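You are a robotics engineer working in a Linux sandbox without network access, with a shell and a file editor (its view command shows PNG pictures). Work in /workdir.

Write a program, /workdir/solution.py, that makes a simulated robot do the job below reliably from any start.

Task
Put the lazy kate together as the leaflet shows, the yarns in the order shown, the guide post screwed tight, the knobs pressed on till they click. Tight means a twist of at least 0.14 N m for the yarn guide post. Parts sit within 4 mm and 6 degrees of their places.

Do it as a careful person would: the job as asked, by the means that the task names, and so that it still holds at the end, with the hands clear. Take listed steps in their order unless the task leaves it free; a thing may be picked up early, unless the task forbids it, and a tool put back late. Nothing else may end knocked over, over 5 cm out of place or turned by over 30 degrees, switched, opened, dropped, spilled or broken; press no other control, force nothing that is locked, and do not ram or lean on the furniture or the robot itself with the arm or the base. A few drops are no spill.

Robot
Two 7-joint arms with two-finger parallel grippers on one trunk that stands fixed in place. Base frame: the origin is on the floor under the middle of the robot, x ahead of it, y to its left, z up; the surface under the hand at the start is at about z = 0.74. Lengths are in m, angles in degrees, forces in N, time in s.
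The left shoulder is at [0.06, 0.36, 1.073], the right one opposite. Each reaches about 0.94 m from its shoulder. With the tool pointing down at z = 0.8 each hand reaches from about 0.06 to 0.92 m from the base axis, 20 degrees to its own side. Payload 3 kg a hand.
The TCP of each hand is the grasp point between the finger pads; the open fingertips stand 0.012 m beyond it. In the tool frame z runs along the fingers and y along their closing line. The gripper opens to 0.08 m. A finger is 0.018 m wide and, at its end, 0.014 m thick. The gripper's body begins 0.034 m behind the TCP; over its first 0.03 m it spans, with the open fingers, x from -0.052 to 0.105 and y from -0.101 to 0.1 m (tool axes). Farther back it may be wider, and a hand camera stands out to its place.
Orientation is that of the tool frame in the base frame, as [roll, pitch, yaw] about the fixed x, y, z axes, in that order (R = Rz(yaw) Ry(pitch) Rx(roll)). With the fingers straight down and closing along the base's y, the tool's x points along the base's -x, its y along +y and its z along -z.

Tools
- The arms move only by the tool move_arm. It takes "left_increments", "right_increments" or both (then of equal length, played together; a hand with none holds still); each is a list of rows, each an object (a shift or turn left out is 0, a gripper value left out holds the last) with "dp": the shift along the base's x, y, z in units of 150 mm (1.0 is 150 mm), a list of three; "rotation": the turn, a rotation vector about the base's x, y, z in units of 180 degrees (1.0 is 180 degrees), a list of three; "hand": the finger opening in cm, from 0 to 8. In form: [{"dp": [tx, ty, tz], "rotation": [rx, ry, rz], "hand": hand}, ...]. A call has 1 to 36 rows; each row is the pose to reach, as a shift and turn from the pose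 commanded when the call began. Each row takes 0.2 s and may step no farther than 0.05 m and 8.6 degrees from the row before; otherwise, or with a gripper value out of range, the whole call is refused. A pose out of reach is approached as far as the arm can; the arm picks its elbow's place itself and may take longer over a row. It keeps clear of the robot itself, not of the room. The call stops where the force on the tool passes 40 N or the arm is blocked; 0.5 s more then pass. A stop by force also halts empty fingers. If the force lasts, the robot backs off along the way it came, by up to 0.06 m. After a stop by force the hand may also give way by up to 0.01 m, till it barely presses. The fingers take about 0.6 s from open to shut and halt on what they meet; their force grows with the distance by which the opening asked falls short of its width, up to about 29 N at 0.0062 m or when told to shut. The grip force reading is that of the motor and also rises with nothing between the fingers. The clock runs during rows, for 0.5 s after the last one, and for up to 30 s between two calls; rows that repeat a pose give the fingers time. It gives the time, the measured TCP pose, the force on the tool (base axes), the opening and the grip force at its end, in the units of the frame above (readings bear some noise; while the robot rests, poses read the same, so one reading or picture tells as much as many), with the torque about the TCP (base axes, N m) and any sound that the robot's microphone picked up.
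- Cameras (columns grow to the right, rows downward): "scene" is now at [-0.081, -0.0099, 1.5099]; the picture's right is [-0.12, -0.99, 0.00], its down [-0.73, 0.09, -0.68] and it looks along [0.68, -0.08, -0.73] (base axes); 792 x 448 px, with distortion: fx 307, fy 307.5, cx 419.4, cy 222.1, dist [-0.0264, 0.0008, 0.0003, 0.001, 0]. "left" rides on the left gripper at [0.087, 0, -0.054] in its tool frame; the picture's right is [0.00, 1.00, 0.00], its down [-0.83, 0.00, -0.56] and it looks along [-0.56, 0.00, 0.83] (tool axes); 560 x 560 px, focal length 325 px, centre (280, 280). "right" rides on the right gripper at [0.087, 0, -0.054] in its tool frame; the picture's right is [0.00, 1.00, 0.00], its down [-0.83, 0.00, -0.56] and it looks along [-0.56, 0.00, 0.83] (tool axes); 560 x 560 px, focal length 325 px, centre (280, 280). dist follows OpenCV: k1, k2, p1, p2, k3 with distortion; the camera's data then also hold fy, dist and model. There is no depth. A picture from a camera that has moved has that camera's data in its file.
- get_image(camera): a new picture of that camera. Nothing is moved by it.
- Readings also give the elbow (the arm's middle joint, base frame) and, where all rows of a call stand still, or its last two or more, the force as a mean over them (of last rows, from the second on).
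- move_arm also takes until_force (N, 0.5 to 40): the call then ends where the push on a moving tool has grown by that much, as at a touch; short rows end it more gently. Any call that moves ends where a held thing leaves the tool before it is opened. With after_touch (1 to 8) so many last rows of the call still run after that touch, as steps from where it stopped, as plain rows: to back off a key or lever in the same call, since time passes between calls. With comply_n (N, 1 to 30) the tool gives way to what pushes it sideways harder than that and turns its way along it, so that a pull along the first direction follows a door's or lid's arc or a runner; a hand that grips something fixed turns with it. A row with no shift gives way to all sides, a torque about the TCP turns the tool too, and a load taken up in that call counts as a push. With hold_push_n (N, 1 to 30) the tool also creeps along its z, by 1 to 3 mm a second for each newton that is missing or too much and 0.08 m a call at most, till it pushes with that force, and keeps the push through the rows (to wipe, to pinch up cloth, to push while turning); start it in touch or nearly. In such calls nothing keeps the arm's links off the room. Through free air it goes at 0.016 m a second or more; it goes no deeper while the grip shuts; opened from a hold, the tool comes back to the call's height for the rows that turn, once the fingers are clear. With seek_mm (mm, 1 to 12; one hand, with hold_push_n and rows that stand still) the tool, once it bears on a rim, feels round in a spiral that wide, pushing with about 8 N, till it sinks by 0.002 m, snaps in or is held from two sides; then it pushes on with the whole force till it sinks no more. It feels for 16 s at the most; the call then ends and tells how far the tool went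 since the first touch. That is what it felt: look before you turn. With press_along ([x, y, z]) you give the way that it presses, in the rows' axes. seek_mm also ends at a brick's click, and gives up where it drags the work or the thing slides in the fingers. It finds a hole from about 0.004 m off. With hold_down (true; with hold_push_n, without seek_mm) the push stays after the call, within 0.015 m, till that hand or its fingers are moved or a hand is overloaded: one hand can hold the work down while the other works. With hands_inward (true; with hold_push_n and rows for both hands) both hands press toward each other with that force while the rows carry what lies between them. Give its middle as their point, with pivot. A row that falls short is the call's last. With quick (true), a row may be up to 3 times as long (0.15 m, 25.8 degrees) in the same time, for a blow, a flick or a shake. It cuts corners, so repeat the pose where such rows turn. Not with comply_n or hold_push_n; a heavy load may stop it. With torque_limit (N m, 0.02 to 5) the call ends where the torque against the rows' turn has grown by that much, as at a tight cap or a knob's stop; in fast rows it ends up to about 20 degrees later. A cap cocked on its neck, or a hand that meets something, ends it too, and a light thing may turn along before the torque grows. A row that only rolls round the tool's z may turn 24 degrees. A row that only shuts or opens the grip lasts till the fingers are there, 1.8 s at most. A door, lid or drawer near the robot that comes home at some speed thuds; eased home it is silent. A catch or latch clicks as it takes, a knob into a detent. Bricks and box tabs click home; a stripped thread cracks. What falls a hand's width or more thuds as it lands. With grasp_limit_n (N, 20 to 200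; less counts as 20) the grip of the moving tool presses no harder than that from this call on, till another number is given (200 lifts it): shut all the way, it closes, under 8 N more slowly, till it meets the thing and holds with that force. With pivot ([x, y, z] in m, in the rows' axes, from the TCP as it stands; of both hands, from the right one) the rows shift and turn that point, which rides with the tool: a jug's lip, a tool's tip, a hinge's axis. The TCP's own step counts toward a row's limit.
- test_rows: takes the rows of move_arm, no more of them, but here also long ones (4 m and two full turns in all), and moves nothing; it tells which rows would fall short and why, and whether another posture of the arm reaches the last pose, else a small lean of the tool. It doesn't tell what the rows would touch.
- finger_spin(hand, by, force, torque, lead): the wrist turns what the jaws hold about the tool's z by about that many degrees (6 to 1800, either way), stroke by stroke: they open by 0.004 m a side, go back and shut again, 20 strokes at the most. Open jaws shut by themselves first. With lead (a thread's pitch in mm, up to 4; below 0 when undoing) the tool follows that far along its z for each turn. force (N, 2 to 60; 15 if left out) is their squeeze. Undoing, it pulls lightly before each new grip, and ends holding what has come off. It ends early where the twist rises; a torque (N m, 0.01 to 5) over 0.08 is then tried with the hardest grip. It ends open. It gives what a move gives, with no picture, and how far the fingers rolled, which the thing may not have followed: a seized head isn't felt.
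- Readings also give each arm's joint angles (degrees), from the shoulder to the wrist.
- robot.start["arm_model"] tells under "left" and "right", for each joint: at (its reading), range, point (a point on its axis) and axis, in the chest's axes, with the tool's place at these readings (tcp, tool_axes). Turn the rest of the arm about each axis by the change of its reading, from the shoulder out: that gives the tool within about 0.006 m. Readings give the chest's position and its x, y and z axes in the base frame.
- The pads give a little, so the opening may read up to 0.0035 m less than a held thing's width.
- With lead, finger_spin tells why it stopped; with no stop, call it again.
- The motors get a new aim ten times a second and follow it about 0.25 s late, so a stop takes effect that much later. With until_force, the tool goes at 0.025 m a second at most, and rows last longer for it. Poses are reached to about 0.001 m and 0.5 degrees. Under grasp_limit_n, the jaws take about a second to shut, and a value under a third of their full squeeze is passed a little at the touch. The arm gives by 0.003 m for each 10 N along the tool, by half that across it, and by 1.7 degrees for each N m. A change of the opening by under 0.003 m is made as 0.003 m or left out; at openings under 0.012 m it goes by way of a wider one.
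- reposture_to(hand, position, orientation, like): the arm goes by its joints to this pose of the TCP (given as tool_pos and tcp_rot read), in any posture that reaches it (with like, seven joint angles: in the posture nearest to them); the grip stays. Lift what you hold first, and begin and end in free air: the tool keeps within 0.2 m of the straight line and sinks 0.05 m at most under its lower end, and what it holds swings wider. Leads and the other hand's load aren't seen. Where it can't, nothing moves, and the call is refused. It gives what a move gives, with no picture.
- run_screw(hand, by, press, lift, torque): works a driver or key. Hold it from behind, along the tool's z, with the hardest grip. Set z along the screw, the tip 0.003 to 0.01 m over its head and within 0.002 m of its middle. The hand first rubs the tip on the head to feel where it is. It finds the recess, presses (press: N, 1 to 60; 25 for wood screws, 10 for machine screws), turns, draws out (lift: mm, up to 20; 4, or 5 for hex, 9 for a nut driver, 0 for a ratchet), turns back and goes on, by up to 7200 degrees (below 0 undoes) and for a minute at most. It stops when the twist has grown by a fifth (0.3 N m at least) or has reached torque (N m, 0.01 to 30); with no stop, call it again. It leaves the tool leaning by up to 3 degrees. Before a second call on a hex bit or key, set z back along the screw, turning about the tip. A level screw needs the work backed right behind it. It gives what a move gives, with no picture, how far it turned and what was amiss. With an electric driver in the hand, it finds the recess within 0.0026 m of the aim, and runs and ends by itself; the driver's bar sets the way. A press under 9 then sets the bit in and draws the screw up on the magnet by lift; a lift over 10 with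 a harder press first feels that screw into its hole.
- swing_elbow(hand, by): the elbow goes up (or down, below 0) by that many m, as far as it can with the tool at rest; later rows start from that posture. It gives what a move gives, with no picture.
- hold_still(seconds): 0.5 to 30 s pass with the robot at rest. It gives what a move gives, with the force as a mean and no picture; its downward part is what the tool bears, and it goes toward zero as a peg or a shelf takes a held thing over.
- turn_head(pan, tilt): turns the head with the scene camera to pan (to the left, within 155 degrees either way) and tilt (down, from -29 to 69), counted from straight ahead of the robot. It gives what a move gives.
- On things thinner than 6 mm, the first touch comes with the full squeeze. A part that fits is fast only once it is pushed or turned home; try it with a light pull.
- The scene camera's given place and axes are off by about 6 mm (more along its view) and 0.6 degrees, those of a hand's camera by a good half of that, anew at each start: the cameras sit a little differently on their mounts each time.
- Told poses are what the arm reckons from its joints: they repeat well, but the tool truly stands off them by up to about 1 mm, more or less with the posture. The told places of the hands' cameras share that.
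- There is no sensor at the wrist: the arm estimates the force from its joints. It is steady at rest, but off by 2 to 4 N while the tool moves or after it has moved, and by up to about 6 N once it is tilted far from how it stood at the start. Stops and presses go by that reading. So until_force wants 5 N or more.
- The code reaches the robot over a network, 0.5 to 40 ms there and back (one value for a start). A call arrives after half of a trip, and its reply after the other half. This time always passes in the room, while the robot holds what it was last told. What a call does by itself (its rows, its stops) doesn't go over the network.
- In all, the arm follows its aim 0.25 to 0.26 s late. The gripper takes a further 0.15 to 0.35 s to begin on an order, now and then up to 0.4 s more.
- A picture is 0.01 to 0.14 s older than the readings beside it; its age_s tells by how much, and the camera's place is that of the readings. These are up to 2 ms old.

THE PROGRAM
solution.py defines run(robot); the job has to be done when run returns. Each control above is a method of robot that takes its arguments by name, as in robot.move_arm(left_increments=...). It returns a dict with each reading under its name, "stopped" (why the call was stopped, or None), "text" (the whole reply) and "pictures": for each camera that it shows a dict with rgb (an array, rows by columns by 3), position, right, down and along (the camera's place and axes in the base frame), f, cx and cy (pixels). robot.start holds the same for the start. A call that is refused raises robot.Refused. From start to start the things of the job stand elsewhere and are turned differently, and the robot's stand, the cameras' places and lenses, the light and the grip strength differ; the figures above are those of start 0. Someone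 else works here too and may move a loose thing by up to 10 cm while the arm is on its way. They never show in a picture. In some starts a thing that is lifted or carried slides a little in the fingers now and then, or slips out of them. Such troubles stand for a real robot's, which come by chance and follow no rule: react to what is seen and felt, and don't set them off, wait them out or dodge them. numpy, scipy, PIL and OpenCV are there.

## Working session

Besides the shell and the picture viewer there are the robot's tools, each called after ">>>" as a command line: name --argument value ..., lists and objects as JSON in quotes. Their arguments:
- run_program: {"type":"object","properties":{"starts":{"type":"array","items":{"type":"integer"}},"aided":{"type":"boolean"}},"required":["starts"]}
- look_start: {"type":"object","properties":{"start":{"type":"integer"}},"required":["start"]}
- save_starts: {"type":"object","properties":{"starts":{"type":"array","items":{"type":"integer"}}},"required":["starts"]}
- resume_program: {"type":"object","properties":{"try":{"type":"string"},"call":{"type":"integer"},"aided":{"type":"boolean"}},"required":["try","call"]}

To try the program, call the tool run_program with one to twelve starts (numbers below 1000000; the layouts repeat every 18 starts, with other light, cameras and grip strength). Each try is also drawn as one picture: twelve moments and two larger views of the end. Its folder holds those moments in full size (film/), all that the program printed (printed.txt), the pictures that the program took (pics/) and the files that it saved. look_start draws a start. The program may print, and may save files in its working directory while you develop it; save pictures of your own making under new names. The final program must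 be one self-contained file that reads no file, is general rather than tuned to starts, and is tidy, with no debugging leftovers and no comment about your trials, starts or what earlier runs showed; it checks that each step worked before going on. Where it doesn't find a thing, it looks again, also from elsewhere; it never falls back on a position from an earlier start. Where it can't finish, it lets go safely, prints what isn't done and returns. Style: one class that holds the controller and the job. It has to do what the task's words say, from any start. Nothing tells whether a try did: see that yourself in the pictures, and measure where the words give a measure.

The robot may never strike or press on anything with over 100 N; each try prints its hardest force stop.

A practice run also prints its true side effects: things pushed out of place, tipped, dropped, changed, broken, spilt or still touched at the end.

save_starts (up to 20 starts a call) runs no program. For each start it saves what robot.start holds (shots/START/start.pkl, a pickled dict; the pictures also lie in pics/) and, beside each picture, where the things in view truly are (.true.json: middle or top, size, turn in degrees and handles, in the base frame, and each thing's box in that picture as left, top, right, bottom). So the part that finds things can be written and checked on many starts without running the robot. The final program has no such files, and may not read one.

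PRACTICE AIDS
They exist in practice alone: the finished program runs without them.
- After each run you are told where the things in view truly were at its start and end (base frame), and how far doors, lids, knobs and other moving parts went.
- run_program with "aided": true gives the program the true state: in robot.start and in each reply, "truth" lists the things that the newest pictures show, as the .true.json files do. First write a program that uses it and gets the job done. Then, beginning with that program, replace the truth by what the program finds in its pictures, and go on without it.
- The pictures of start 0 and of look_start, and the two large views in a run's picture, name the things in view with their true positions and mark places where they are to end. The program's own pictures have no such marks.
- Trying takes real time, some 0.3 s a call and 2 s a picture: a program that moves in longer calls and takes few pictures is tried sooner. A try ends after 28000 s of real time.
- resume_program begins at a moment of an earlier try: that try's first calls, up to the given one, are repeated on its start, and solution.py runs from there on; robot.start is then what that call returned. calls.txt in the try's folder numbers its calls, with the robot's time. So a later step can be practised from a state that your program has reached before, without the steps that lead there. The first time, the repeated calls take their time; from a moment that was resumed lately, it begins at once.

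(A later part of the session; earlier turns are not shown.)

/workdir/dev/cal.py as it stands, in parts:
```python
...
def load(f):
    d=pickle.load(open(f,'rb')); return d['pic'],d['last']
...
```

>>> run_program --starts '[1036,1037,1038,1039,1040,1041,1042,1043,1044,1045,1046,1047]'

```text
start 1036: the program ran to its end; ended at 962 s after 579 calls; force stops 0; side effects: none; picture: runs/060_start1036/film.png
truly, at the start (base frame, m): steel spindle middle [0.685, 0.095, 0.814], turned -90.0 degrees; cork brake pad middle [0.444, -0.127, 0.752], turned 79.0 degrees; red yarn bobbin middle [0.727, -0.438, 0.788], turned 165.0 degrees; steel spindle middle [0.685, 0.15, 0.814], turned -90.0 degrees; cork brake pad middle [0.636, 0.192, 0.752], turned 148.0 degrees; white yarn bobbin middle [0.539, -0.325, 0.788], turned -153.0 degrees; steel spindle middle [0.685, 0.205, 0.814], turned -90.0 degrees; cork brake pad middle [0.656, 0.277, 0.752], turned 157.0 degrees; blue yarn bobbin middle [0.577, -0.487, 0.788], turned -7.0 degrees; end knob middle [0.495, 0.077, 0.759], turned -115.0 degrees; end knob middle [0.492, 0.192, 0.759], turned -16.0 degrees; end knob middle [0.547, 0.25, 0.759], turned 59.0 degrees; yarn guide post middle [0.455, -0.452, 0.761], turned -49.0 degrees; kate base middle [0.575, -0.12, 0.77], turned -90.0 degrees; grey work board middle [0.595, -0.12, 0.757], turned -90.0 degrees; lazy kate leaflet middle [0.871, -0.157, 0.873], turned -88.0 degrees
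truly, at the end (base frame, m): steel spindle middle [0.596, -0.216, 0.819], turned -105.0 degrees; cork brake pad middle [0.596, -0.215, 0.782], turned 79.0 degrees; red yarn bobbin middle [0.596, -0.026, 0.827], turned 165.0 degrees; cork brake pad middle [0.596, -0.12, 0.782], turned 133.0 degrees; white yarn bobbin middle [0.596, -0.12, 0.827], turned -167.0 degrees; blue yarn bobbin middle [0.596, -0.215, 0.827], turned -3.0 degrees; end knob middle [0.596, -0.216, 0.883], turned -113.0 degrees; end knob middle [0.596, -0.025, 0.883], turned -16.0 degrees; end knob middle [0.596, -0.12, 0.883], turned 59.0 degrees; yarn guide post middle [0.526, -0.12, 0.816], turned 92.0 degrees
The guide post is in its place.
The right spindle is in its place.
The middle spindle is in its place.
The left spindle is in its place.
The right cork pad is in its place.
The middle cork pad is in its place.
The left cork pad is in its place.
The right bobbin is in its place.
The middle bobbin is in its place.
The left bobbin is in its place.
The right knob is in its place.
The middle knob is in its place.
The left knob is in its place.
The lazy kate is assembled.

start 1037: the program ran to its end; ended at 1016 s after 612 calls; force stops 0; side effects: none; picture: runs/060_start1037/film.png
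truly, at the start (base frame, m): steel spindle middle [0.685, 0.095, 0.814], turned -90.0 degrees; cork brake pad middle [0.462, 0.103, 0.752], turned 93.0 degrees; red yarn bobbin middle [0.423, -0.274, 0.785], turned -168.0 degrees; steel spindle middle [0.685, 0.15, 0.814], turned -90.0 degrees; cork brake pad middle [0.613, 0.256, 0.752], turned -127.0 degrees; white yarn bobbin middle [0.455, -0.099, 0.788], turned -175.0 degrees; steel spindle middle [0.685, 0.205, 0.814], turned -90.0 degrees; cork brake pad middle [0.731, 0.276, 0.752], turned 110.0 degrees; blue yarn bobbin middle [0.463, -0.385, 0.788], turned 49.0 degrees; end knob middle [0.747, 0.144, 0.759], turned -35.0 degrees; end knob middle [0.549, 0.165, 0.759], turned 123.0 degrees; end knob middle [0.449, 0.011, 0.759], turned -80.0 degrees; yarn guide post middle [0.463, -0.464, 0.761], turned 29.0 degrees; kate base middle [0.575, -0.12, 0.77], turned -90.0 degrees; grey work board middle [0.595, -0.12, 0.757], turned -90.0 degrees; lazy kate leaflet middle [0.888, -0.12, 0.873], turned -92.0 degrees
truly, at the end (base frame, m): steel spindle middle [0.596, -0.215, 0.819], turned -89.0 degrees; cork brake pad middle [0.597, -0.216, 0.782], turned 93.0 degrees; red yarn bobbin middle [0.597, -0.026, 0.827], turned -138.0 degrees; steel spindle middle [0.597, -0.12, 0.819], turned -91.0 degrees; cork brake pad middle [0.597, -0.12, 0.782], turned -126.0 degrees; white yarn bobbin middle [0.597, -0.12, 0.827], turned -175.0 degrees; blue yarn bobbin middle [0.596, -0.216, 0.827], turned 48.0 degrees; end knob middle [0.597, -0.026, 0.883], turned -37.0 degrees; end knob middle [0.597, -0.12, 0.883], turned 125.0 degrees; end knob middle [0.596, -0.215, 0.883], turned -79.0 degrees; yarn guide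 post middle [0.527, -0.12, 0.816], turned 90.0 degrees
The guide post is in its place.
The right spindle is in its place.
The middle spindle is in its place.
The left spindle is in its place.
The right cork pad is in its place.
The middle cork pad is in its place.
The left cork pad is in its place.
The right bobbin is in its place.
The middle bobbin is in its place.
The left bobbin is in its place.
The right knob is in its place.
The middle knob is in its place.
The left knob is in its place.
The lazy kate is assembled.

start 1038: the program ran to its end; ended at 1002 s after 588 calls; force stops 0; side effects: none; picture: runs/060_start1038/film.png
truly, at the start (base frame, m): steel spindle middle [0.785, 0.095, 0.814], turned -90.0 degrees; cork brake pad middle [0.599, 0.246, 0.752], turned -94.0 degrees; red yarn bobbin middle [0.554, -0.314, 0.788], turned 119.0 degrees; steel spindle middle [0.785, 0.15, 0.814], turned -90.0 degrees; cork brake pad middle [0.857, 0.243, 0.751], turned -146.0 degrees; white yarn bobbin middle [0.767, -0.497, 0.788], turned 102.0 degrees; steel spindle middle [0.785, 0.205, 0.814], turned -90.0 degrees; cork brake pad middle [0.746, 0.275, 0.752], turned -41.0 degrees; blue yarn bobbin middle [0.687, -0.461, 0.788], turned -66.0 degrees; end knob middle [0.712, 0.137, 0.759], turned 22.0 degrees; end knob middle [0.576, 0.118, 0.759], turned 54.0 degrees; end knob middle [0.84, 0.141, 0.759], turned -112.0 degrees; yarn guide post middle [0.599, -0.444, 0.761], turned -126.0 degrees; kate base middle [0.675, -0.12, 0.77], turned -90.0 degrees; grey work board middle [0.695, -0.12, 0.757], turned -90.0 degrees; lazy kate leaflet middle [0.982, -0.212, 0.873], turned -93.0 degrees
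truly, at the end (base frame, m): steel spindle middle [0.696, -0.215, 0.819], turned -89.0 degrees; cork brake pad middle [0.696, -0.215, 0.782], turned -94.0 degrees; red yarn bobbin middle [0.696, -0.026, 0.827], turned 134.0 degrees; steel spindle middle [0.696, -0.12, 0.819], turned -90.0 degrees; white yarn bobbin middle [0.696, -0.12, 0.827], turned 132.0 degrees; cork brake pad middle [0.696, -0.12, 0.782], turned 20.0 degrees; blue yarn bobbin middle [0.697, -0.215, 0.827], turned -66.0 degrees; end knob middle [0.696, -0.12, 0.883], turned 82.0 degrees; end knob middle [0.696, -0.215, 0.883], turned 55.0 degrees; end knob middle [0.696, -0.025, 0.883], turned -141.0 degrees; yarn guide post middle [0.626, -0.121, 0.816], turned 89.0 degrees
The guide post is in its place.
The right spindle is in its place.
The middle spindle is in its place.
The left spindle is in its place.
The right cork pad is in its place.
The middle cork pad is in its place.
The left cork pad is in its place.
The right bobbin is in its place.
The middle bobbin is in its place.
The left bobbin is in its place.
The right knob is in its place.
The middle knob is in its place.
The left knob is in its place.
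The lazy kate is assembled.

start 1039: the program ran to its end; ended at 1175 s after 687 calls; force stops 1, the hardest at 40 N; side effects: none; picture: runs/060_start1039/film.png
truly, at the start (base frame, m): steel spindle middle [0.685, 0.145, 0.814], turned -90.0 degrees; cork brake pad middle [0.742, 0.229, 0.752], turned 156.0 degrees; red yarn bobbin middle [0.658, -0.403, 0.788], turned 61.0 degrees; steel spindle middle [0.685, 0.2, 0.814], turned -90.0 degrees; cork brake pad middle [0.533, 0.261, 0.752], turned 88.0 degrees; white yarn bobbin middle [0.531, -0.334, 0.788], turned 64.0 degrees; steel spindle middle [0.685, 0.255, 0.814], turned -90.0 degrees; cork brake pad middle [0.614, 0.238, 0.752], turned 149.0 degrees; blue yarn bobbin middle [0.748, -0.409, 0.788], turned 145.0 degrees; end knob middle [0.46, 0.009, 0.759], turned -13.0 degrees; end knob middle [0.427, 0.06, 0.755], turned 22.0 degrees; end knob middle [0.683, 0.311, 0.759], turned -97.0 degrees; yarn guide post middle [0.51, -0.397, 0.761], turned -105.0 degrees; kate base middle [0.575, -0.07, 0.77], turned -90.0 degrees; grey work board middle [0.595, -0.07, 0.757], turned -90.0 degrees; lazy kate leaflet middle [0.891, -0.043, 0.873], turned -90.0 degrees
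truly, at the end (base frame, m): steel spindle middle [0.597, -0.165, 0.819], turned -91.0 degrees; red yarn bobbin middle [0.597, 0.026, 0.827], turned 65.0 degrees; white yarn bobbin middle [0.597, -0.07, 0.827], turned 17.0 degrees; cork brake pad middle [0.597, -0.165, 0.782], turned 151.0 degrees; blue yarn bobbin middle [0.597, -0.166, 0.827], turned 159.0 degrees; end knob middle [0.597, -0.165, 0.883], turned 2.0 degrees; end knob middle [0.597, -0.07, 0.883], turned 34.0 degrees; end knob middle [0.597, 0.025, 0.883], turned -98.0 degrees; yarn guide post middle [0.527, -0.07, 0.816], turned 91.0 degrees
Setback: the guide post isn't in its place
The guide post is in its place.
The right spindle is in its place.
The middle spindle is in its place.
The left spindle is in its place.
The right cork pad is in its place.
The middle cork pad is in its place.
The left cork pad is in its place.
Setback: the bobbin isn't where it was seen
The right bobbin is in its place.
Setback: the bobbin has slipped out of the fingers
The middle bobbin is in its place.
The left bobbin is in its place.
The right knob is in its place.
The middle knob is in its place.
The left knob is in its place.
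The lazy kate is assembled.

start 1040: the program ran to its end; ended at 993 s after 592 calls; force stops 0; side effects: none; picture: runs/060_start1040/film.png
truly, at the start (base frame, m): steel spindle middle [0.685, 0.245, 0.814], turned -90.0 degrees; cork brake pad middle [0.528, 0.434, 0.751], turned -139.0 degrees; red yarn bobbin middle [0.672, -0.356, 0.788], turned -113.0 degrees; steel spindle middle [0.685, 0.3, 0.814], turned -90.0 degrees; cork brake pad middle [0.436, 0.208, 0.751], turned 154.0 degrees; white yarn bobbin middle [0.45, -0.168, 0.788], turned 157.0 degrees; steel spindle middle [0.685, 0.355, 0.814], turned -90.0 degrees; cork brake pad middle [0.734, 0.255, 0.752], turned -117.0 degrees; blue yarn bobbin middle [0.767, -0.239, 0.785], turned 99.0 degrees; end knob middle [0.473, -0.052, 0.759], turned -122.0 degrees; end knob middle [0.692, 0.419, 0.759], turned -38.0 degrees; end knob middle [0.747, 0.326, 0.759], turned 63.0 degrees; yarn guide post middle [0.514, -0.278, 0.761], turned 36.0 degrees; kate base middle [0.575, 0.03, 0.77], turned -90.0 degrees; grey work board middle [0.595, 0.03, 0.757], turned -90.0 degrees
truly, at the end (base frame, m): red yarn bobbin middle [0.597, 0.124, 0.827], turned -101.0 degrees; white yarn bobbin middle [0.597, 0.029, 0.827], turned 173.0 degrees; blue yarn bobbin middle [0.597, -0.065, 0.827], turned 114.0 degrees; end knob middle [0.597, -0.065, 0.883], turned -152.0 degrees; end knob middle [0.597, 0.125, 0.883], turned -81.0 degrees; end knob middle [0.597, 0.03, 0.883], turned 18.0 degrees; yarn guide post middle [0.527, 0.03, 0.816], turned 92.0 degrees
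The guide post is in its place.
The right spindle is in its place.
The middle spindle is in its place.
The left spindle is in its place.
The right cork pad is in its place.
The middle cork pad is in its place.
The left cork pad is in its place.
The right bobbin is in its place.
The middle bobbin is in its place.
The left bobbin is in its place.
The right knob is in its place.
The middle knob is in its place.
Setback: the knob has slipped out of the fingers
The left knob is in its place.
The lazy kate is assembled.

start 1041: the program ran to its end; ended at 1137 s after 680 calls; force stops 0; side effects: none; picture: runs/060_start1041/film.png
truly, at the start (base frame, m): steel spindle middle [0.785, 0.195, 0.814], turned -90.0 degrees; cork brake pad middle [0.555, 0.058, 0.752], turned 89.0 degrees; red yarn bobbin middle [0.555, -0.268, 0.788], turned 99.0 degrees; steel spindle middle [0.785, 0.25, 0.814], turned -90.0 degrees; cork brake pad middle [0.69, 0.307, 0.752], turned -153.0 degrees; white yarn bobbin middle [0.553, -0.151, 0.788], turned 104.0 degrees; steel spindle middle [0.785, 0.305, 0.814], turned -90.0 degrees; cork brake pad middle [0.569, 0.206, 0.752], turned -177.0 degrees; blue yarn bobbin middle [0.776, -0.346, 0.788], turned 160.0 degrees; end knob middle [0.696, 0.392, 0.755], turned 131.0 degrees; end knob middle [0.643, 0.225, 0.759], turned 109.0 degrees; end knob middle [0.77, 0.36, 0.759], turned 157.0 degrees; yarn guide post middle [0.645, -0.385, 0.761], turned -159.0 degrees; kate base middle [0.675, -0.02, 0.77], turned -90.0 degrees; grey work board middle [0.695, -0.02, 0.757], turned -90.0 degrees
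truly, at the end (base frame, m): steel spindle middle [0.697, -0.115, 0.819], turned -151.0 degrees; cork brake pad middle [0.697, -0.115, 0.782], turned 103.0 degrees; red yarn bobbin middle [0.698, 0.074, 0.827], turned 117.0 degrees; white yarn bobbin middle [0.697, -0.021, 0.827], turned 102.0 degrees; blue yarn bobbin middle [0.697, -0.116, 0.827], turned 174.0 degrees; end knob middle [0.697, -0.02, 0.883], turned 129.0 degrees; end knob middle [0.697, 0.075, 0.883], turned 108.0 degrees; end knob middle [0.697, -0.115, 0.883], turned -150.0 degrees; yarn guide post middle [0.627, -0.02, 0.816], turned -88.0 degrees
The guide post is in its place.
The right spindle is in its place.
The middle spindle is in its place.
The left spindle is in its place.
The right cork pad is in its place.
Setback: the cork pad has slipped out of the fingers
The middle cork pad is in its place.
Setback: the cork pad has slipped out of the fingers
The left cork pad is in its place.
The right bobbin is in its place.
The middle bobbin is in its place.
The left bobbin is in its place.
The right knob is in its place.
The middle knob is in its place.
The left knob is in its place.
The lazy kate is assembled.

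start 1042: the program ran to its end; ended at 1151 s after 670 calls; force stops 1, the hardest at 40 N; side effects: none; picture: runs/060_start1042/film.png
truly, at the start (base frame, m): steel spindle middle [0.685, 0.195, 0.814], turned -90.0 degrees; cork brake pad middle [0.527, 0.302, 0.752], turned -100.0 degrees; red yarn bobbin middle [0.763, -0.322, 0.786], turned 104.0 degrees; steel spindle middle [0.685, 0.25, 0.814], turned -90.0 degrees; cork brake pad middle [0.433, 0.183, 0.75], turned -126.0 degrees; white yarn bobbin middle [0.668, -0.419, 0.788], turned 163.0 degrees; steel spindle middle [0.685, 0.305, 0.814], turned -90.0 degrees; cork brake pad middle [0.745, 0.37, 0.752], turned -163.0 degrees; blue yarn bobbin middle [0.482, -0.252, 0.788], turned -75.0 degrees; end knob middle [0.603, 0.246, 0.759], turned -174.0 degrees; end knob middle [0.442, -0.005, 0.759], turned -42.0 degrees; end knob middle [0.495, 0.369, 0.759], turned -20.0 degrees; yarn guide post middle [0.49, -0.351, 0.761], turned -105.0 degrees; kate base middle [0.575, -0.02, 0.77], turned -90.0 degrees; grey work board middle [0.595, -0.02, 0.757], turned -90.0 degrees; lazy kate leaflet middle [0.889, 0.033, 0.873], turned -89.0 degrees
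truly, at the end (base frame, m): red yarn bobbin middle [0.597, 0.074, 0.827], turned 154.0 degrees; cork brake pad middle [0.597, -0.116, 0.782], turned -99.0 degrees; white yarn bobbin middle [0.597, -0.021, 0.827], turned -138.0 degrees; blue yarn bobbin middle [0.597, -0.114, 0.827], turned -117.0 degrees; end knob middle [0.597, -0.02, 0.883], turned -178.0 degrees; end knob middle [0.597, -0.114, 0.883], turned -42.0 degrees; end knob middle [0.597, 0.075, 0.883], turned -17.0 degrees; yarn guide post middle [0.527, -0.021, 0.816], turned -91.0 degrees
Setback: the bobbin isn't where it was seen
Setback: the guide post isn't in its place
The guide post is in its place.
The right spindle is in its place.
The middle spindle is in its place.
The left spindle is in its place.
The right cork pad is in its place.
The middle cork pad is in its place.
The left cork pad is in its place.
The right bobbin is in its place.
The middle bobbin is in its place.
The left bobbin is in its place.
The right knob is in its place.
The middle knob is in its place.
The left knob is in its place.
The lazy kate is assembled.

start 1043: the program ran to its end; ended at 994 s after 579 calls; force stops 0; side effects: none; picture: runs/060_start1043/film.png
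truly, at the start (base frame, m): steel spindle middle [0.685, 0.095, 0.814], turned -90.0 degrees; cork brake pad middle [0.458, -0.131, 0.752], turned -74.0 degrees; red yarn bobbin middle [0.641, -0.463, 0.788], turned -141.0 degrees; steel spindle middle [0.685, 0.15, 0.814], turned -90.0 degrees; cork brake pad middle [0.729, 0.214, 0.752], turned 2.0 degrees; white yarn bobbin middle [0.559, -0.448, 0.788], turned 87.0 degrees; steel spindle middle [0.685, 0.205, 0.814], turned -90.0 degrees; cork brake pad middle [0.467, 0.076, 0.752], turned -109.0 degrees; blue yarn bobbin middle [0.568, -0.335, 0.788], turned 27.0 degrees; end knob middle [0.589, 0.094, 0.759], turned -2.0 degrees; end knob middle [0.734, 0.269, 0.759], turned -82.0 degrees; end knob middle [0.627, 0.266, 0.759], turned 112.0 degrees; yarn guide post middle [0.511, -0.517, 0.761], turned -20.0 degrees; kate base middle [0.575, -0.12, 0.77], turned -90.0 degrees; grey work board middle [0.595, -0.12, 0.757], turned -90.0 degrees; lazy kate leaflet middle [0.884, -0.155, 0.873], turned -91.0 degrees
truly, at the end (base frame, m): steel spindle middle [0.597, -0.216, 0.819], turned -88.0 degrees; red yarn bobbin middle [0.597, -0.026, 0.827], turned -141.0 degrees; white yarn bobbin middle [0.597, -0.121, 0.827], turned 86.0 degrees; cork brake pad middle [0.597, -0.121, 0.782], turned -116.0 degrees; blue yarn bobbin middle [0.597, -0.216, 0.827], turned 28.0 degrees; end knob middle [0.597, -0.216, 0.883], turned -17.0 degrees; end knob middle [0.597, -0.026, 0.883], turned -83.0 degrees; end knob middle [0.597, -0.121, 0.883], turned 113.0 degrees; yarn guide post middle [0.527, -0.121, 0.816], turned 91.0 degrees
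The guide post is in its place.
The right spindle is in its place.
The middle spindle is in its place.
The left spindle is in its place.
The right cork pad is in its place.
The middle cork pad is in its place.
The left cork pad is in its place.
The right bobbin is in its place.
The middle bobbin is in its place.
The left bobbin is in its place.
The right knob is in its place.
The middle knob is in its place.
The left knob is in its place.
The lazy kate is assembled.

start 1044: the program ran to its end; ended at 978 s after 576 calls; force stops 0; side effects: none; picture: runs/060_start1044/film.png
truly, at the start (base frame, m): steel spindle middle [0.785, 0.195, 0.814], turned -90.0 degrees; cork brake pad middle [0.547, 0.089, 0.752], turned -137.0 degrees; red yarn bobbin middle [0.571, -0.241, 0.788], turned 52.0 degrees; steel spindle middle [0.785, 0.25, 0.814], turned -90.0 degrees; cork brake pad middle [0.86, 0.357, 0.75], turned -106.0 degrees; white yarn bobbin middle [0.846, -0.372, 0.788], turned 47.0 degrees; steel spindle middle [0.785, 0.305, 0.814], turned -90.0 degrees; cork brake pad middle [0.853, 0.258, 0.752], turned 64.0 degrees; blue yarn bobbin middle [0.849, -0.28, 0.788], turned 111.0 degrees; end knob middle [0.685, 0.196, 0.759], turned 93.0 degrees; end knob middle [0.553, 0.147, 0.759], turned -41.0 degrees; end knob middle [0.753, 0.37, 0.759], turned -6.0 degrees; yarn guide post middle [0.641, -0.378, 0.761], turned 161.0 degrees; kate base middle [0.675, -0.02, 0.77], turned -90.0 degrees; grey work board middle [0.695, -0.02, 0.757], turned -90.0 degrees; lazy kate leaflet middle [0.99, -0.004, 0.873], turned -88.0 degrees
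truly, at the end (base frame, m): steel spindle middle [0.697, -0.115, 0.819], turned -149.0 degrees; cork brake pad middle [0.697, -0.115, 0.782], turned -137.0 degrees; red yarn bobbin middle [0.697, 0.075, 0.827], turned 67.0 degrees; white yarn bobbin middle [0.697, -0.02, 0.827], turned 80.0 degrees; blue yarn bobbin middle [0.697, -0.116, 0.827], turned 110.0 degrees; end knob middle [0.697, -0.02, 0.883], turned 93.0 degrees; end knob middle [0.697, -0.115, 0.883], turned -41.0 degrees; end knob middle [0.697, 0.075, 0.883], turned -8.0 degrees; yarn guide post middle [0.627, -0.02, 0.816], turned 90.0 degrees
The guide post is in its place.
The right spindle is in its place.
The middle spindle is in its place.
The left spindle is in its place.
The right cork pad is in its place.
The middle cork pad is in its place.
The left cork pad is in its place.
The right bobbin is in its place.
The middle bobbin is in its place.
The left bobbin is in its place.
The right knob is in its place.
The middle knob is in its place.
The left knob is in its place.
The lazy kate is assembled.

start 1045: the program ran to its end; ended at 1030 s after 611 calls; force stops 0; side effects: none; picture: runs/060_start1045/film.png
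truly, at the start (base frame, m): steel spindle middle [0.735, 0.195, 0.814], turned -90.0 degrees; cork brake pad middle [0.487, 0.149, 0.751], turned 168.0 degrees; red yarn bobbin middle [0.734, -0.26, 0.788], turned 135.0 degrees; steel spindle middle [0.735, 0.25, 0.814], turned -90.0 degrees; cork brake pad middle [0.795, 0.251, 0.752], turned 45.0 degrees; white yarn bobbin middle [0.753, -0.402, 0.788], turned -14.0 degrees; steel spindle middle [0.735, 0.305, 0.814], turned -90.0 degrees; cork brake pad middle [0.485, 0.227, 0.751], turned -137.0 degrees; blue yarn bobbin middle [0.5, -0.26, 0.788], turned -155.0 degrees; end knob middle [0.745, 0.345, 0.759], turned 60.0 degrees; end knob middle [0.519, 0.391, 0.755], turned 98.0 degrees; end knob middle [0.546, 0.186, 0.759], turned -160.0 degrees; yarn guide post middle [0.589, -0.403, 0.761], turned 120.0 degrees; kate base middle [0.625, -0.02, 0.77], turned -90.0 degrees; grey work board middle [0.645, -0.02, 0.757], turned -90.0 degrees
truly, at the end (base frame, m): cork brake pad middle [0.648, -0.115, 0.782], turned 135.0 degrees; red yarn bobbin middle [0.647, 0.074, 0.827], turned 134.0 degrees; white yarn bobbin middle [0.647, -0.021, 0.827], turned 0.0 degrees; blue yarn bobbin middle [0.647, -0.116, 0.827], turned -150.0 degrees; end knob middle [0.647, -0.115, 0.883], turned 60.0 degrees; end knob middle [0.648, -0.022, 0.883], turned 95.0 degrees; end knob middle [0.647, 0.074, 0.883], turned -161.0 degrees; yarn guide post middle [0.577, -0.02, 0.816], turned -92.0 degrees
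The guide post is in its place.
The right spindle is in its place.
The middle spindle is in its place.
The left spindle is in its place.
The right cork pad is in its place.
The middle cork pad is in its place.
The left cork pad is in its place.
Setback: the bobbin isn't where it was seen
The right bobbin is in its place.
The middle bobbin is in its place.
The left bobbin is in its place.
The right knob is in its place.
The middle knob is in its place.
The left knob is in its place.
The lazy kate is assembled.

start 1046: the program ran to its end; ended at 997 s after 570 calls; force stops 0; side effects: none; picture: runs/060_start1046/film.png
truly, at the start (base frame, m): steel spindle middle [0.685, 0.245, 0.814], turned -90.0 degrees; cork brake pad middle [0.516, 0.44, 0.75], turned -21.0 degrees; red yarn bobbin middle [0.444, -0.077, 0.788], turned 69.0 degrees; steel spindle middle [0.685, 0.3, 0.814], turned -90.0 degrees; cork brake pad middle [0.74, 0.355, 0.752], turned -62.0 degrees; white yarn bobbin middle [0.449, -0.223, 0.788], turned 151.0 degrees; steel spindle middle [0.685, 0.355, 0.814], turned -90.0 degrees; cork brake pad middle [0.668, 0.409, 0.752], turned -76.0 degrees; blue yarn bobbin middle [0.669, -0.383, 0.786], turned 0.0 degrees; end knob middle [0.474, 0.219, 0.759], turned -52.0 degrees; end knob middle [0.592, 0.295, 0.759], turned 102.0 degrees; end knob middle [0.445, 0.082, 0.759], turned 156.0 degrees; yarn guide post middle [0.485, -0.361, 0.761], turned -31.0 degrees; kate base middle [0.575, 0.03, 0.77], turned -90.0 degrees; grey work board middle [0.595, 0.03, 0.757], turned -90.0 degrees; lazy kate leaflet middle [0.883, 0.068, 0.873], turned -94.0 degrees
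truly, at the end (base frame, m): red yarn bobbin middle [0.597, 0.124, 0.827], turned 70.0 degrees; cork brake pad middle [0.596, -0.065, 0.782], turned -46.0 degrees; white yarn bobbin middle [0.597, 0.029, 0.827], turned 152.0 degrees; blue yarn bobbin middle [0.597, -0.066, 0.827], turned 1.0 degrees; end knob middle [0.597, 0.028, 0.883], turned -49.0 degrees; end knob middle [0.597, 0.124, 0.883], turned 103.0 degrees; end knob middle [0.598, -0.067, 0.883], turned -173.0 degrees; yarn guide post middle [0.526, 0.03, 0.816], turned 91.0 degrees
The guide post is in its place.
The right spindle is in its place.
The middle spindle is in its place.
The left spindle is in its place.
The right cork pad is in its place.
The middle cork pad is in its place.
The left cork pad is in its place.
The right bobbin is in its place.
The middle bobbin is in its place.
The left bobbin is in its place.
The right knob is in its place.
The middle knob is in its place.
The left knob is in its place.
The lazy kate is assembled.

start 1047: the program ran to its end; ended at 1801 s after 1253 calls; force stops 0; side effects: kate knob2 on the floor; picture: runs/060_start1047/film.png
truly, at the start (base frame, m): steel spindle middle [0.735, 0.045, 0.814], turned -90.0 degrees; cork brake pad middle [0.65, 0.035, 0.752], turned -90.0 degrees; red yarn bobbin middle [0.751, -0.436, 0.788], turned -16.0 degrees; steel spindle middle [0.735, 0.1, 0.814], turned -90.0 degrees; cork brake pad middle [0.502, -0.02, 0.752], turned 106.0 degrees; white yarn bobbin middle [0.627, -0.478, 0.788], turned 75.0 degrees; steel spindle middle [0.735, 0.155, 0.814], turned -90.0 degrees; cork brake pad middle [0.807, 0.166, 0.751], turned -3.0 degrees; blue yarn bobbin middle [0.504, -0.364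, 0.788], turned -154.0 degrees; end knob middle [0.554, 0.014, 0.759], turned 91.0 degrees; end knob middle [0.677, 0.214, 0.759], turned -7.0 degrees; end knob middle [0.63, 0.228, 0.759], turned 23.0 degrees; yarn guide post middle [0.6, -0.556, 0.761], turned 36.0 degrees; kate base middle [0.625, -0.17, 0.77], turned -90.0 degrees; grey work board middle [0.645, -0.17, 0.757], turned -90.0 degrees; lazy kate leaflet middle [0.941, -0.21, 0.873], turned -89.0 degrees
truly, at the end (base frame, m): cork brake pad middle [0.647, -0.17, 0.782], turned -89.0 degrees; red yarn bobbin middle [0.646, -0.075, 0.827], turned 14.0 degrees; steel spindle middle [0.647, -0.171, 0.82], turned -150.0 degrees; cork brake pad middle [0.646, -0.265, 0.782], turned 106.0 degrees; white yarn bobbin middle [0.647, -0.171, 0.827], turned 138.0 degrees; steel spindle middle [0.647, -0.075, 0.819], turned -91.0 degrees; cork brake pad middle [0.647, -0.074, 0.782], turned -88.0 degrees; blue yarn bobbin middle [0.647, -0.265, 0.827], turned -163.0 degrees; end knob middle [0.647, -0.265, 0.883], turned 121.0 degrees; end knob middle [0.647, -0.171, 0.883], turned 8.0 degrees; end knob middle [0.189, 0.424, 0.011], turned 91.0 degrees; yarn guide post middle [0.577, -0.17, 0.816], turned 88.0 degrees
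The guide post is in its place.
The right spindle is in its place.
Setback: the spindle isn't where it was seen
The middle spindle is in its place.
The left spindle is in its place.
The right cork pad is in its place.
The middle cork pad is in its place.
Setback: the cork pad has slipped out of the fingers
The left cork pad is in its place.
Setback: the bobbin isn't where it was seen
Setback: the bobbin has slipped out of the fingers
The right bobbin is in its place.
The middle bobbin is in its place.
The left bobbin is in its place.
The right knob is in its place.
The middle knob is in its place.
Setback: the knob has slipped out of the fingers
Setback: no left knob is found
Setback: no left knob is found
Setback: the knob isn't where it was seen
Setback: the knob isn't where it was seen
Setback: the knob isn't where it was seen
Setback: the knob isn't where it was seen
Setback: the knob isn't where it was seen
Setback: the knob isn't where it was seen
Setback: the knob isn't where it was seen
Setback: the knob isn't where it was seen
Setback: the knob isn't where it was seen
Setback: no left knob is found
Setback: the knob isn't where it was seen
Setback: the knob isn't where it was seen
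Setback: the knob isn't where it was seen
Setback: the knob isn't where it was seen
Setback: the knob isn't where it was seen
Setback: the knob isn't where it was seen
Setback: the knob isn't where it was seen
Giving up: too many setbacks
Not done: left knob
```

```bash
cd /workdir; ls runs/060_start1039 runs/060_start1039/pics | head -20; for s in 1039 1042; do echo == $s; grep -n -i "stop\|finger_spin" runs/060_start$s/calls.txt | cut -c1-260 | head -30; done; cat dev/pp.py
```

```text
runs/060_start1039:
calls.txt
film
film.png
pics
printed.txt
solution.py

runs/060_start1039/pics:
000_left.json
000_left.png
000_right.json
000_right.png
000_scene.json
000_scene.png
005_right.json
005_right.png
009_right.json
009_right.png
013_right.json
== 1039
217:217 422.6 s finger_spin
218:218 468.5 s finger_spin
== 1042
237:237 475.1 s finger_spin
238:238 511.2 s finger_spin
import sys,json,glob,numpy as np,cv2
# pp.py size half x,y,z run:pic ... : crops of the final build's own pictures round a point
S=int(sys.argv[1]); half=float(sys.argv[2]); P=np.array(list(map(float,sys.argv[3].split(',')))); ims=[]
for a in sys.argv[4:]:
    run,n=a.split(':')
    for f in sorted(glob.glob(f'/workdir/runs/*{run}/pics/*.json')):
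        k=int(f.split('/')[-1].split('_')[0]); lo,_,hi=n.partition('-')
        if not int(lo)<=k<=int(hi or lo) or 'scene' in f: continue
        c=json.load(open(f)); c=c.get('camera',c); im=cv2.imread(f[:-5]+'.png')
        d=P-np.array(c['position']); z=d@c['along']
        if z<.03 or z>.3: continue
        u=np.array([c['cx']+c['f']*(d@c['right'])/z,c['cy']+c['f']*(d@c['down'])/z])
        if u.min()<20 or u.max()>540: continue
        s=S/(2*half*c['f']/z)
        o=cv2.warpAffine(im,np.array([[s,0,S/2-s*u[0]],[0,s,S/2-s*u[1]]]),(S,S),flags=cv2.INTER_CUBIC)
        for v,col in(([0,.02,0],(0,255,0)),([0,-.02,0],(0,255,0))):
            e=P+v-np.array(c['position']); w=np.array([c['cx']+c['f']*(e@c['right'])/(e@c['along']),c['cy']+c['f']*(e@c['down'])/(e@c['along'])])
            cv2.circle(o,tuple(int(x) for x in (w-u)*s+S/2),2,col,-1)
        cv2.putText(o,f"{k} {f.split('_')[-1][:1]}",(3,14),0,.5,(0,255,255),1); ims.append(o)
n=1280//S; ims=ims[:n*4]
while len(ims)%n: ims.append(np.zeros_like(ims[0]))
cv2.imwrite('/workdir/dev/pp.png',np.vstack([np.hstack(ims[i:i+n]) for i in range(0,len(ims),n)])); print(len(ims))
```

```bash
cd /workdir && sed -n 118,232p runs/060_start1039/calls.txt | cut -c1-60 | awk '{printf "%s %s %s | ", $1,$2,$4} END{print ""}'; echo; sed -n 140,245p runs/060_start1042/calls.txt | awk '{printf "%s %s %s | ", $1,$2,$4} END{print ""}'; cat runs/060_start1039/pics/013_right.json | head -c 900; grep -v "^ *$" runs/060_start1039/printed.txt | head -3
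```

```text
118 194.9 get_image | 119 198.9 move_arm | 120 200.2 move_arm | 121 202.4 move_arm | 122 202.5 test_rows | 123 205.1 move_arm | 124 205.1 get_image | 125 205.3 test_rows | 126 208.8 move_arm | 127 208.8 get_image | 128 213.6 test_rows | 129 215.0 move_arm | 130 215.0 get_image | 131 218.4 move_arm | 132 219.3 move_arm | 133 221.6 move_arm | 134 221.6 get_image | 135 223.0 move_arm | 136 223.1 test_rows | 137 224.6 move_arm | 138 226.3 move_arm | 139 226.3 get_image | 140 227.8 move_arm | 141 227.8 get_image | 142 230.3 move_arm | 143 234.8 move_arm | 144 235.9 move_arm | 145 237.8 move_arm | 146 237.9 test_rows | 147 238.8 move_arm | 148 238.9 get_image | 149 239.0 test_rows | 150 242.5 move_arm | 151 242.5 get_image | 152 242.7 test_rows | 153 245.8 move_arm | 154 245.8 get_image | 155 251.8 test_rows | 156 253.3 move_arm | 157 253.3 get_image | 158 253.4 test_rows | 159 257.3 move_arm | 160 257.4 get_image | 161 273.4 test_rows | 162 276.5 move_arm | 163 278.0 move_arm | 164 278.0 get_image | 165 280.6 move_arm | 166 281.7 move_arm | 167 283.8 move_arm | 168 283.8 get_image | 169 285.1 move_arm | 170 286.0 test_rows | 171 290.3 move_arm | 172 292.4 move_arm | 173 292.5 get_image | 174 296.5 move_arm | 175 297.6 move_arm | 176 299.5 move_arm | 177 299.6 test_rows | 178 301.9 move_arm | 179 301.9 get_image | 180 302.0 test_rows | 181 305.6 move_arm | 182 305.6 get_image | 183 309.8 test_rows | 184 311.2 move_arm | 185 311.2 get_image | 186 314.6 move_arm | 187 315.7 move_arm | 188 317.8 move_arm | 189 317.8 get_image | 190 319.2 move_arm | 191 319.3 test_rows | 192 322.0 move_arm | 193 323.6 move_arm | 194 323.6 get_image | 195 325.2 move_arm | 196 325.2 get_image | 197 327.7 move_arm | 198 331.4 move_arm | 199 332.4 move_arm | 200 334.1 move_arm | 201 335.0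 move_arm | 202 336.9 move_arm | 203 337.0 test_rows | 204 337.9 move_arm | 205 337.9 get_image | 206 338.0 test_rows | 207 341.5 move_arm | 208 341.6 get_image | 209 341.7 test_rows | 210 345.2 move_arm | 211 347.7 move_arm | 212 348.9 move_arm | 213 351.0 move_arm | 214 351.7 move_arm | 215 355.2 move_arm | 216 356.7 move_arm | 217 422.6 finger_spin | 218 468.5 finger_spin | 219 469.6 move_arm | 220 472.7 move_arm | 221 473.6 move_arm | 222 474.4 move_arm | 223 476.3 move_arm | 224 476.4 test_rows | 225 477.5 move_arm | 226 477.5 get_image | 227 477.6 test_rows | 228 481.2 move_arm | 229 481.2 get_image | 230 481.4 test_rows | 231 485.9 move_arm | 232 487.2 move_arm | 

140 258.4 move_arm | 141 258.5 test_rows | 142 260.8 move_arm | 143 260.9 get_image | 144 261.0 test_rows | 145 264.5 move_arm | 146 264.6 get_image | 147 268.9 test_rows | 148 269.9 move_arm | 149 269.9 get_image | 150 273.2 move_arm | 151 274.2 move_arm | 152 276.5 move_arm | 153 276.5 get_image | 154 278.0 move_arm | 155 278.0 test_rows | 156 279.5 move_arm | 157 281.3 move_arm | 158 281.3 get_image | 159 282.8 move_arm | 160 282.9 get_image | 161 285.3 move_arm | 162 289.8 move_arm | 163 290.9 move_arm | 164 292.8 move_arm | 165 292.9 test_rows | 166 294.1 move_arm | 167 294.1 get_image | 168 294.2 test_rows | 169 297.8 move_arm | 170 297.8 get_image | 171 298.0 test_rows | 172 301.1 move_arm | 173 301.1 get_image | 174 306.5 test_rows | 175 308.1 move_arm | 176 308.1 get_image | 177 308.2 test_rows | 178 311.8 move_arm | 179 311.8 get_image | 180 325.5 test_rows | 181 328.2 move_arm | 182 329.7 move_arm | 183 329.8 get_image | 184 332.4 move_arm | 185 333.5 move_arm | 186 335.6 move_arm | 187 335.6 get_image | 188 337.0 move_arm | 189 338.0 test_rows | 190 342.5 move_arm | 191 343.4 move_arm | 192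 345.4 move_arm | 193 345.4 get_image | 194 349.2 move_arm | 195 350.4 move_arm | 196 352.5 move_arm | 197 352.6 test_rows | 198 355.4 move_arm | 199 355.4 get_image | 200 355.5 test_rows | 201 359.1 move_arm | 202 359.1 get_image | 203 363.8 test_rows | 204 366.1 move_arm | 205 366.1 get_image | 206 369.5 move_arm | 207 370.8 move_arm | 208 373.1 move_arm | 209 373.2 get_image | 210 374.6 move_arm | 211 374.6 test_rows | 212 377.2 move_arm | 213 378.9 move_arm | 214 378.9 get_image | 215 380.5 move_arm | 216 380.5 get_image | 217 382.9 move_arm | 218 386.6 move_arm | 219 387.6 move_arm | 220 389.2 move_arm | 221 390.2 move_arm | 222 392.1 move_arm | 223 392.2 test_rows | 224 393.3 move_arm | 225 393.4 get_image | 226 393.5 test_rows | 227 397.1 move_arm | 228 397.1 get_image | 229 397.2 test_rows | 230 399.8 move_arm | 231 402.3 move_arm | 232 403.4 move_arm | 233 405.7 move_arm | 234 406.4 move_arm | 235 410.0 move_arm | 236 410.9 move_arm | 237 475.1 finger_spin | 238 511.2 finger_spin | 239 512.1 move_arm | 240 515.2 move_arm | 241 516.1 move_arm | 242 516.9 move_arm | 243 518.8 move_arm | 244 518.9 test_rows | 245 521.6 move_arm | 
{"position": [0.508, 0.0098, 0.9633], "right": [0.6709, 0.7415, -0.0021], "down": [0.6122, -0.5523, 0.5658], "along": [0.4184, -0.3808, -0.8245], "f": 324.8, "cx": 280.0, "cy": 280.0, "age_s": 0.041}Setback: the guide post isn't in its place
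The guide post is in its place.
The right spindle is in its place.
```

```bash
cd /workdir && python3 dev/pp.py 320 0.075 0.527,-0.07,0.80 060_start1039:134-168 && cp dev/pp.png dev/pp1.png && python3 dev/pp.py 320 0.075 0.527,-0.02,0.80 060_start1042:153-187
```

```text
8
8
```

View /workdir/dev/pp1.png

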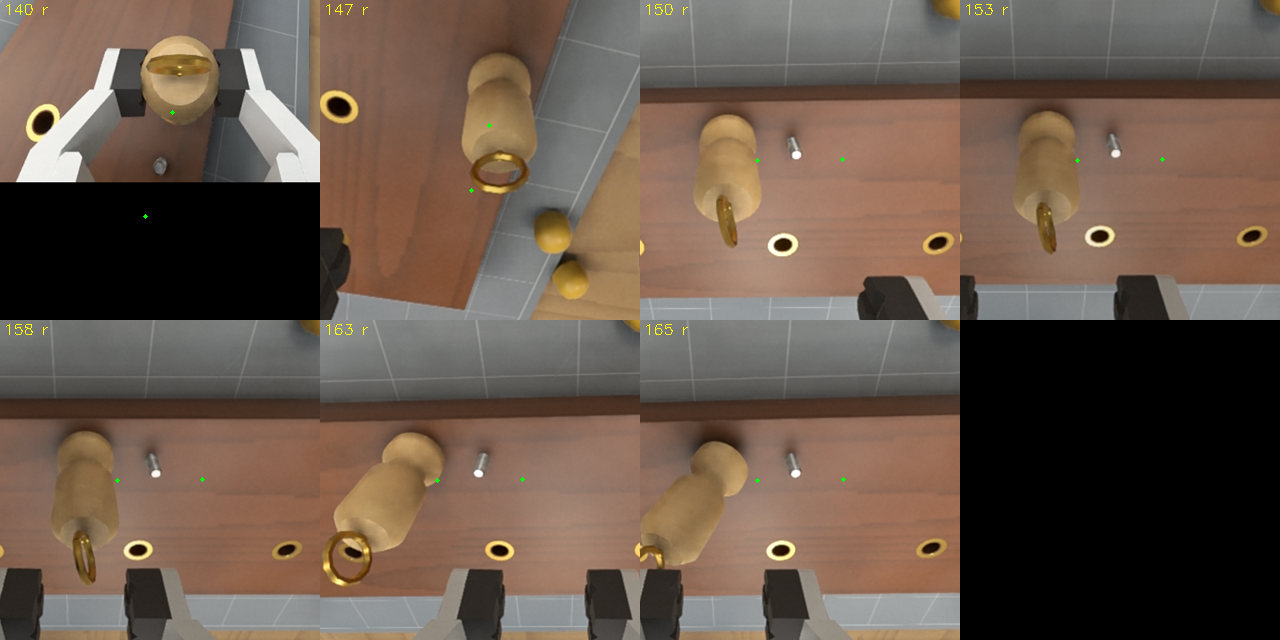

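View /workdir/dev/pp.png

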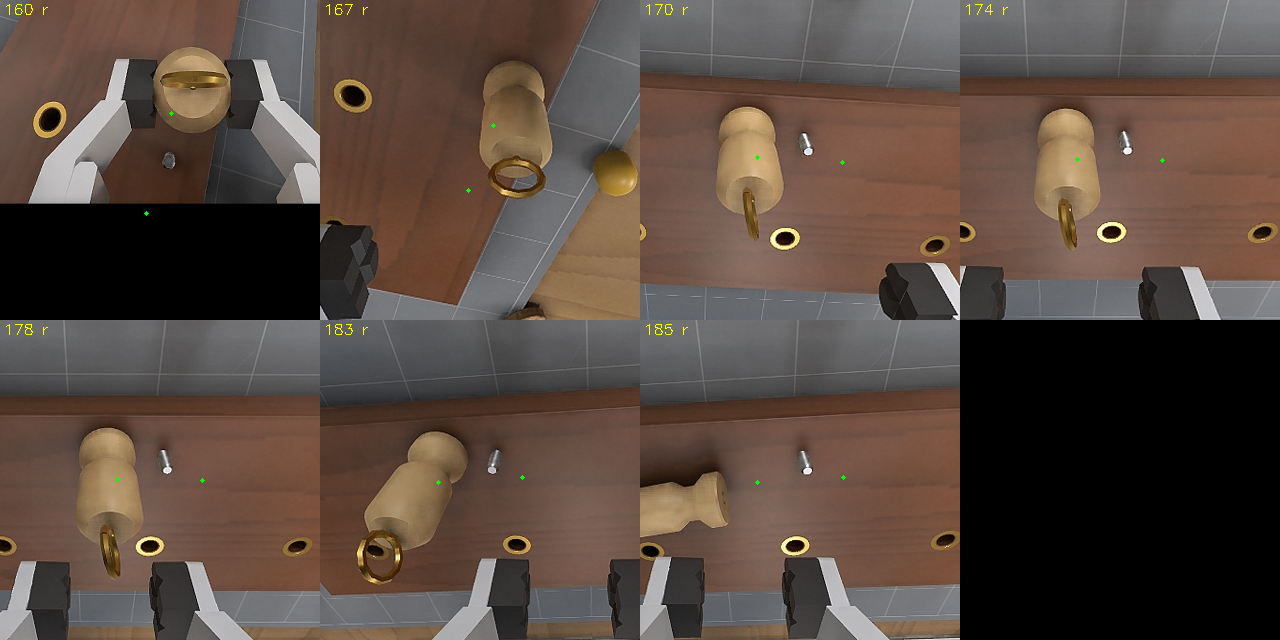

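```bash
cd /workdir && python3 - <<'EOF'
import json,glob,numpy as np,cv2
for run,lo,hi in (('1039',112,200),('1042',135,220)):
    ims=[]
    for f in sorted(glob.glob(f'runs/060_start{run}/pics/*.json')):
        k=int(f.split('/')[-1].split('_')[0])
        if lo<=k<=hi:
            c=json.load(open(f)); r,d,a=(np.array(c[x]) for x in('right','down','along'))
            z=-.56*d+.83*a; x=-.83*d-.56*a; tcp=np.array(c['position'])-.087*x+.054*z
            print(run,k,f[-10:-5],np.round(tcp,3),'yaw',round(np.degrees(np.arctan2(-x[1],-x[0]))),'z',np.round(z,2))
            im=cv2.resize(cv2.imread(f[:-5]+'.png'),(280,280)); cv2.putText(im,str(k),(3,16),0,.6,(0,255,255),2); ims.append(im)
    ims=ims[:20]
    while len(ims)%5: ims.append(np.zeros_like(ims[0]))
    cv2.imwrite(f'dev/m{run}.png',np.vstack([np.hstack(ims[i:i+5]) for i in range(0,len(ims),5)]))
EOF
```

```text
1039 115 right [ 0.524 -0.393  0.831] yaw 55 z [-0.04 -0.06 -1.  ]
1039 121 right [ 0.525 -0.405  0.831] yaw -50 z [-0.04  0.05 -1.  ]
1039 128 right [ 0.507 -0.397  0.802] yaw -16 z [ 0.41 -0.11 -0.91]
1039 133 right [ 0.506 -0.396  0.806] yaw -16 z [ 0.41 -0.12 -0.91]
1039 140 right [ 0.524 -0.1    0.847] yaw 105 z [ 0.25 -0.88 -0.4 ]
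1039 147 right [ 0.524 -0.095  0.876] yaw 104 z [ 0.02 -0.06 -1.  ]
1039 150 right [ 0.534 -0.104  0.876] yaw -1 z [-0.07 -0.   -1.  ]
1039 153 right [ 0.525 -0.104  0.879] yaw 0 z [ 0.  0. -1.]
1039 158 right [ 0.526 -0.105  0.863] yaw 0 z [ 0.01  0.   -1.  ]
1039 163 right [ 0.529 -0.038  0.862] yaw -2 z [ 0.   -0.01 -1.  ]
1039 165 right [ 0.528 -0.105  0.862] yaw -2 z [ 0.   -0.01 -1.  ]
1039 173 right [ 0.535 -0.07   0.878] yaw 1 z [-0.06  0.   -1.  ]
1039 177 right [ 0.525 -0.065  0.877] yaw 107 z [ 0.02 -0.07 -1.  ]
1039 180 right [ 0.51  -0.082  0.977] yaw 32 z [-0.26 -0.16 -0.95]
1039 183 right [ 0.543 -0.142  0.86 ] yaw 39 z [-0.05 -0.04 -1.  ]
1039 187 right [ 0.528 -0.145  0.86 ] yaw 159 z [ 0.07 -0.02 -1.  ]
1039 192 right [ 0.538 -0.161  0.831] yaw 101 z [-0.09  0.47 -0.88]
1039 196 right [ 0.539 -0.161  0.835] yaw 101 z [-0.09  0.46 -0.88]
1042 136 right [ 0.504 -0.345  0.831] yaw 61 z [-0.04 -0.05 -1.  ]
1042 141 right [ 0.506 -0.357  0.831] yaw -44 z [-0.05  0.05 -1.  ]
1042 148 right [ 0.486 -0.349  0.801] yaw -14 z [ 0.46 -0.12 -0.88]
1042 152 right [ 0.486 -0.348  0.806] yaw -14 z [ 0.46 -0.12 -0.88]
1042 160 right [ 0.525 -0.046  0.846] yaw 106 z [ 0.22 -0.85 -0.47]
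1042 167 right [ 0.523 -0.042  0.874] yaw 109 z [ 0.02 -0.06 -1.  ]
1042 170 right [ 0.533 -0.05   0.875] yaw 4 z [-0.07 -0.   -1.  ]
1042 174 right [ 0.525 -0.049  0.878] yaw 0 z [ 0.  0. -1.]
1042 178 right [ 0.527 -0.049  0.863] yaw 0 z [ 0.  0. -1.]
1042 183 right [0.53  0.016 0.86 ] yaw -4 z [ 0.01 -0.   -1.  ]
1042 185 right [ 0.525 -0.052  0.86 ] yaw -4 z [-0. -0. -1.]
1042 193 right [ 0.535 -0.018  0.878] yaw 6 z [-0.06 -0.01 -1.  ]
1042 196 right [ 0.525 -0.013  0.877] yaw 111 z [ 0.03 -0.07 -1.  ]
1042 200 right [ 0.51  -0.031  0.977] yaw 36 z [-0.24 -0.18 -0.95]
1042 203 right [ 0.556 -0.081  0.862] yaw 44 z [-0.05 -0.04 -1.  ]
1042 206 right [ 0.543 -0.082  0.861] yaw 149 z [ 0.06 -0.03 -1.  ]
1042 211 right [ 0.553 -0.099  0.831] yaw 100 z [-0.06  0.31 -0.95]
1042 215 right [ 0.552 -0.1    0.835] yaw 101 z [-0.06  0.31 -0.95]
```

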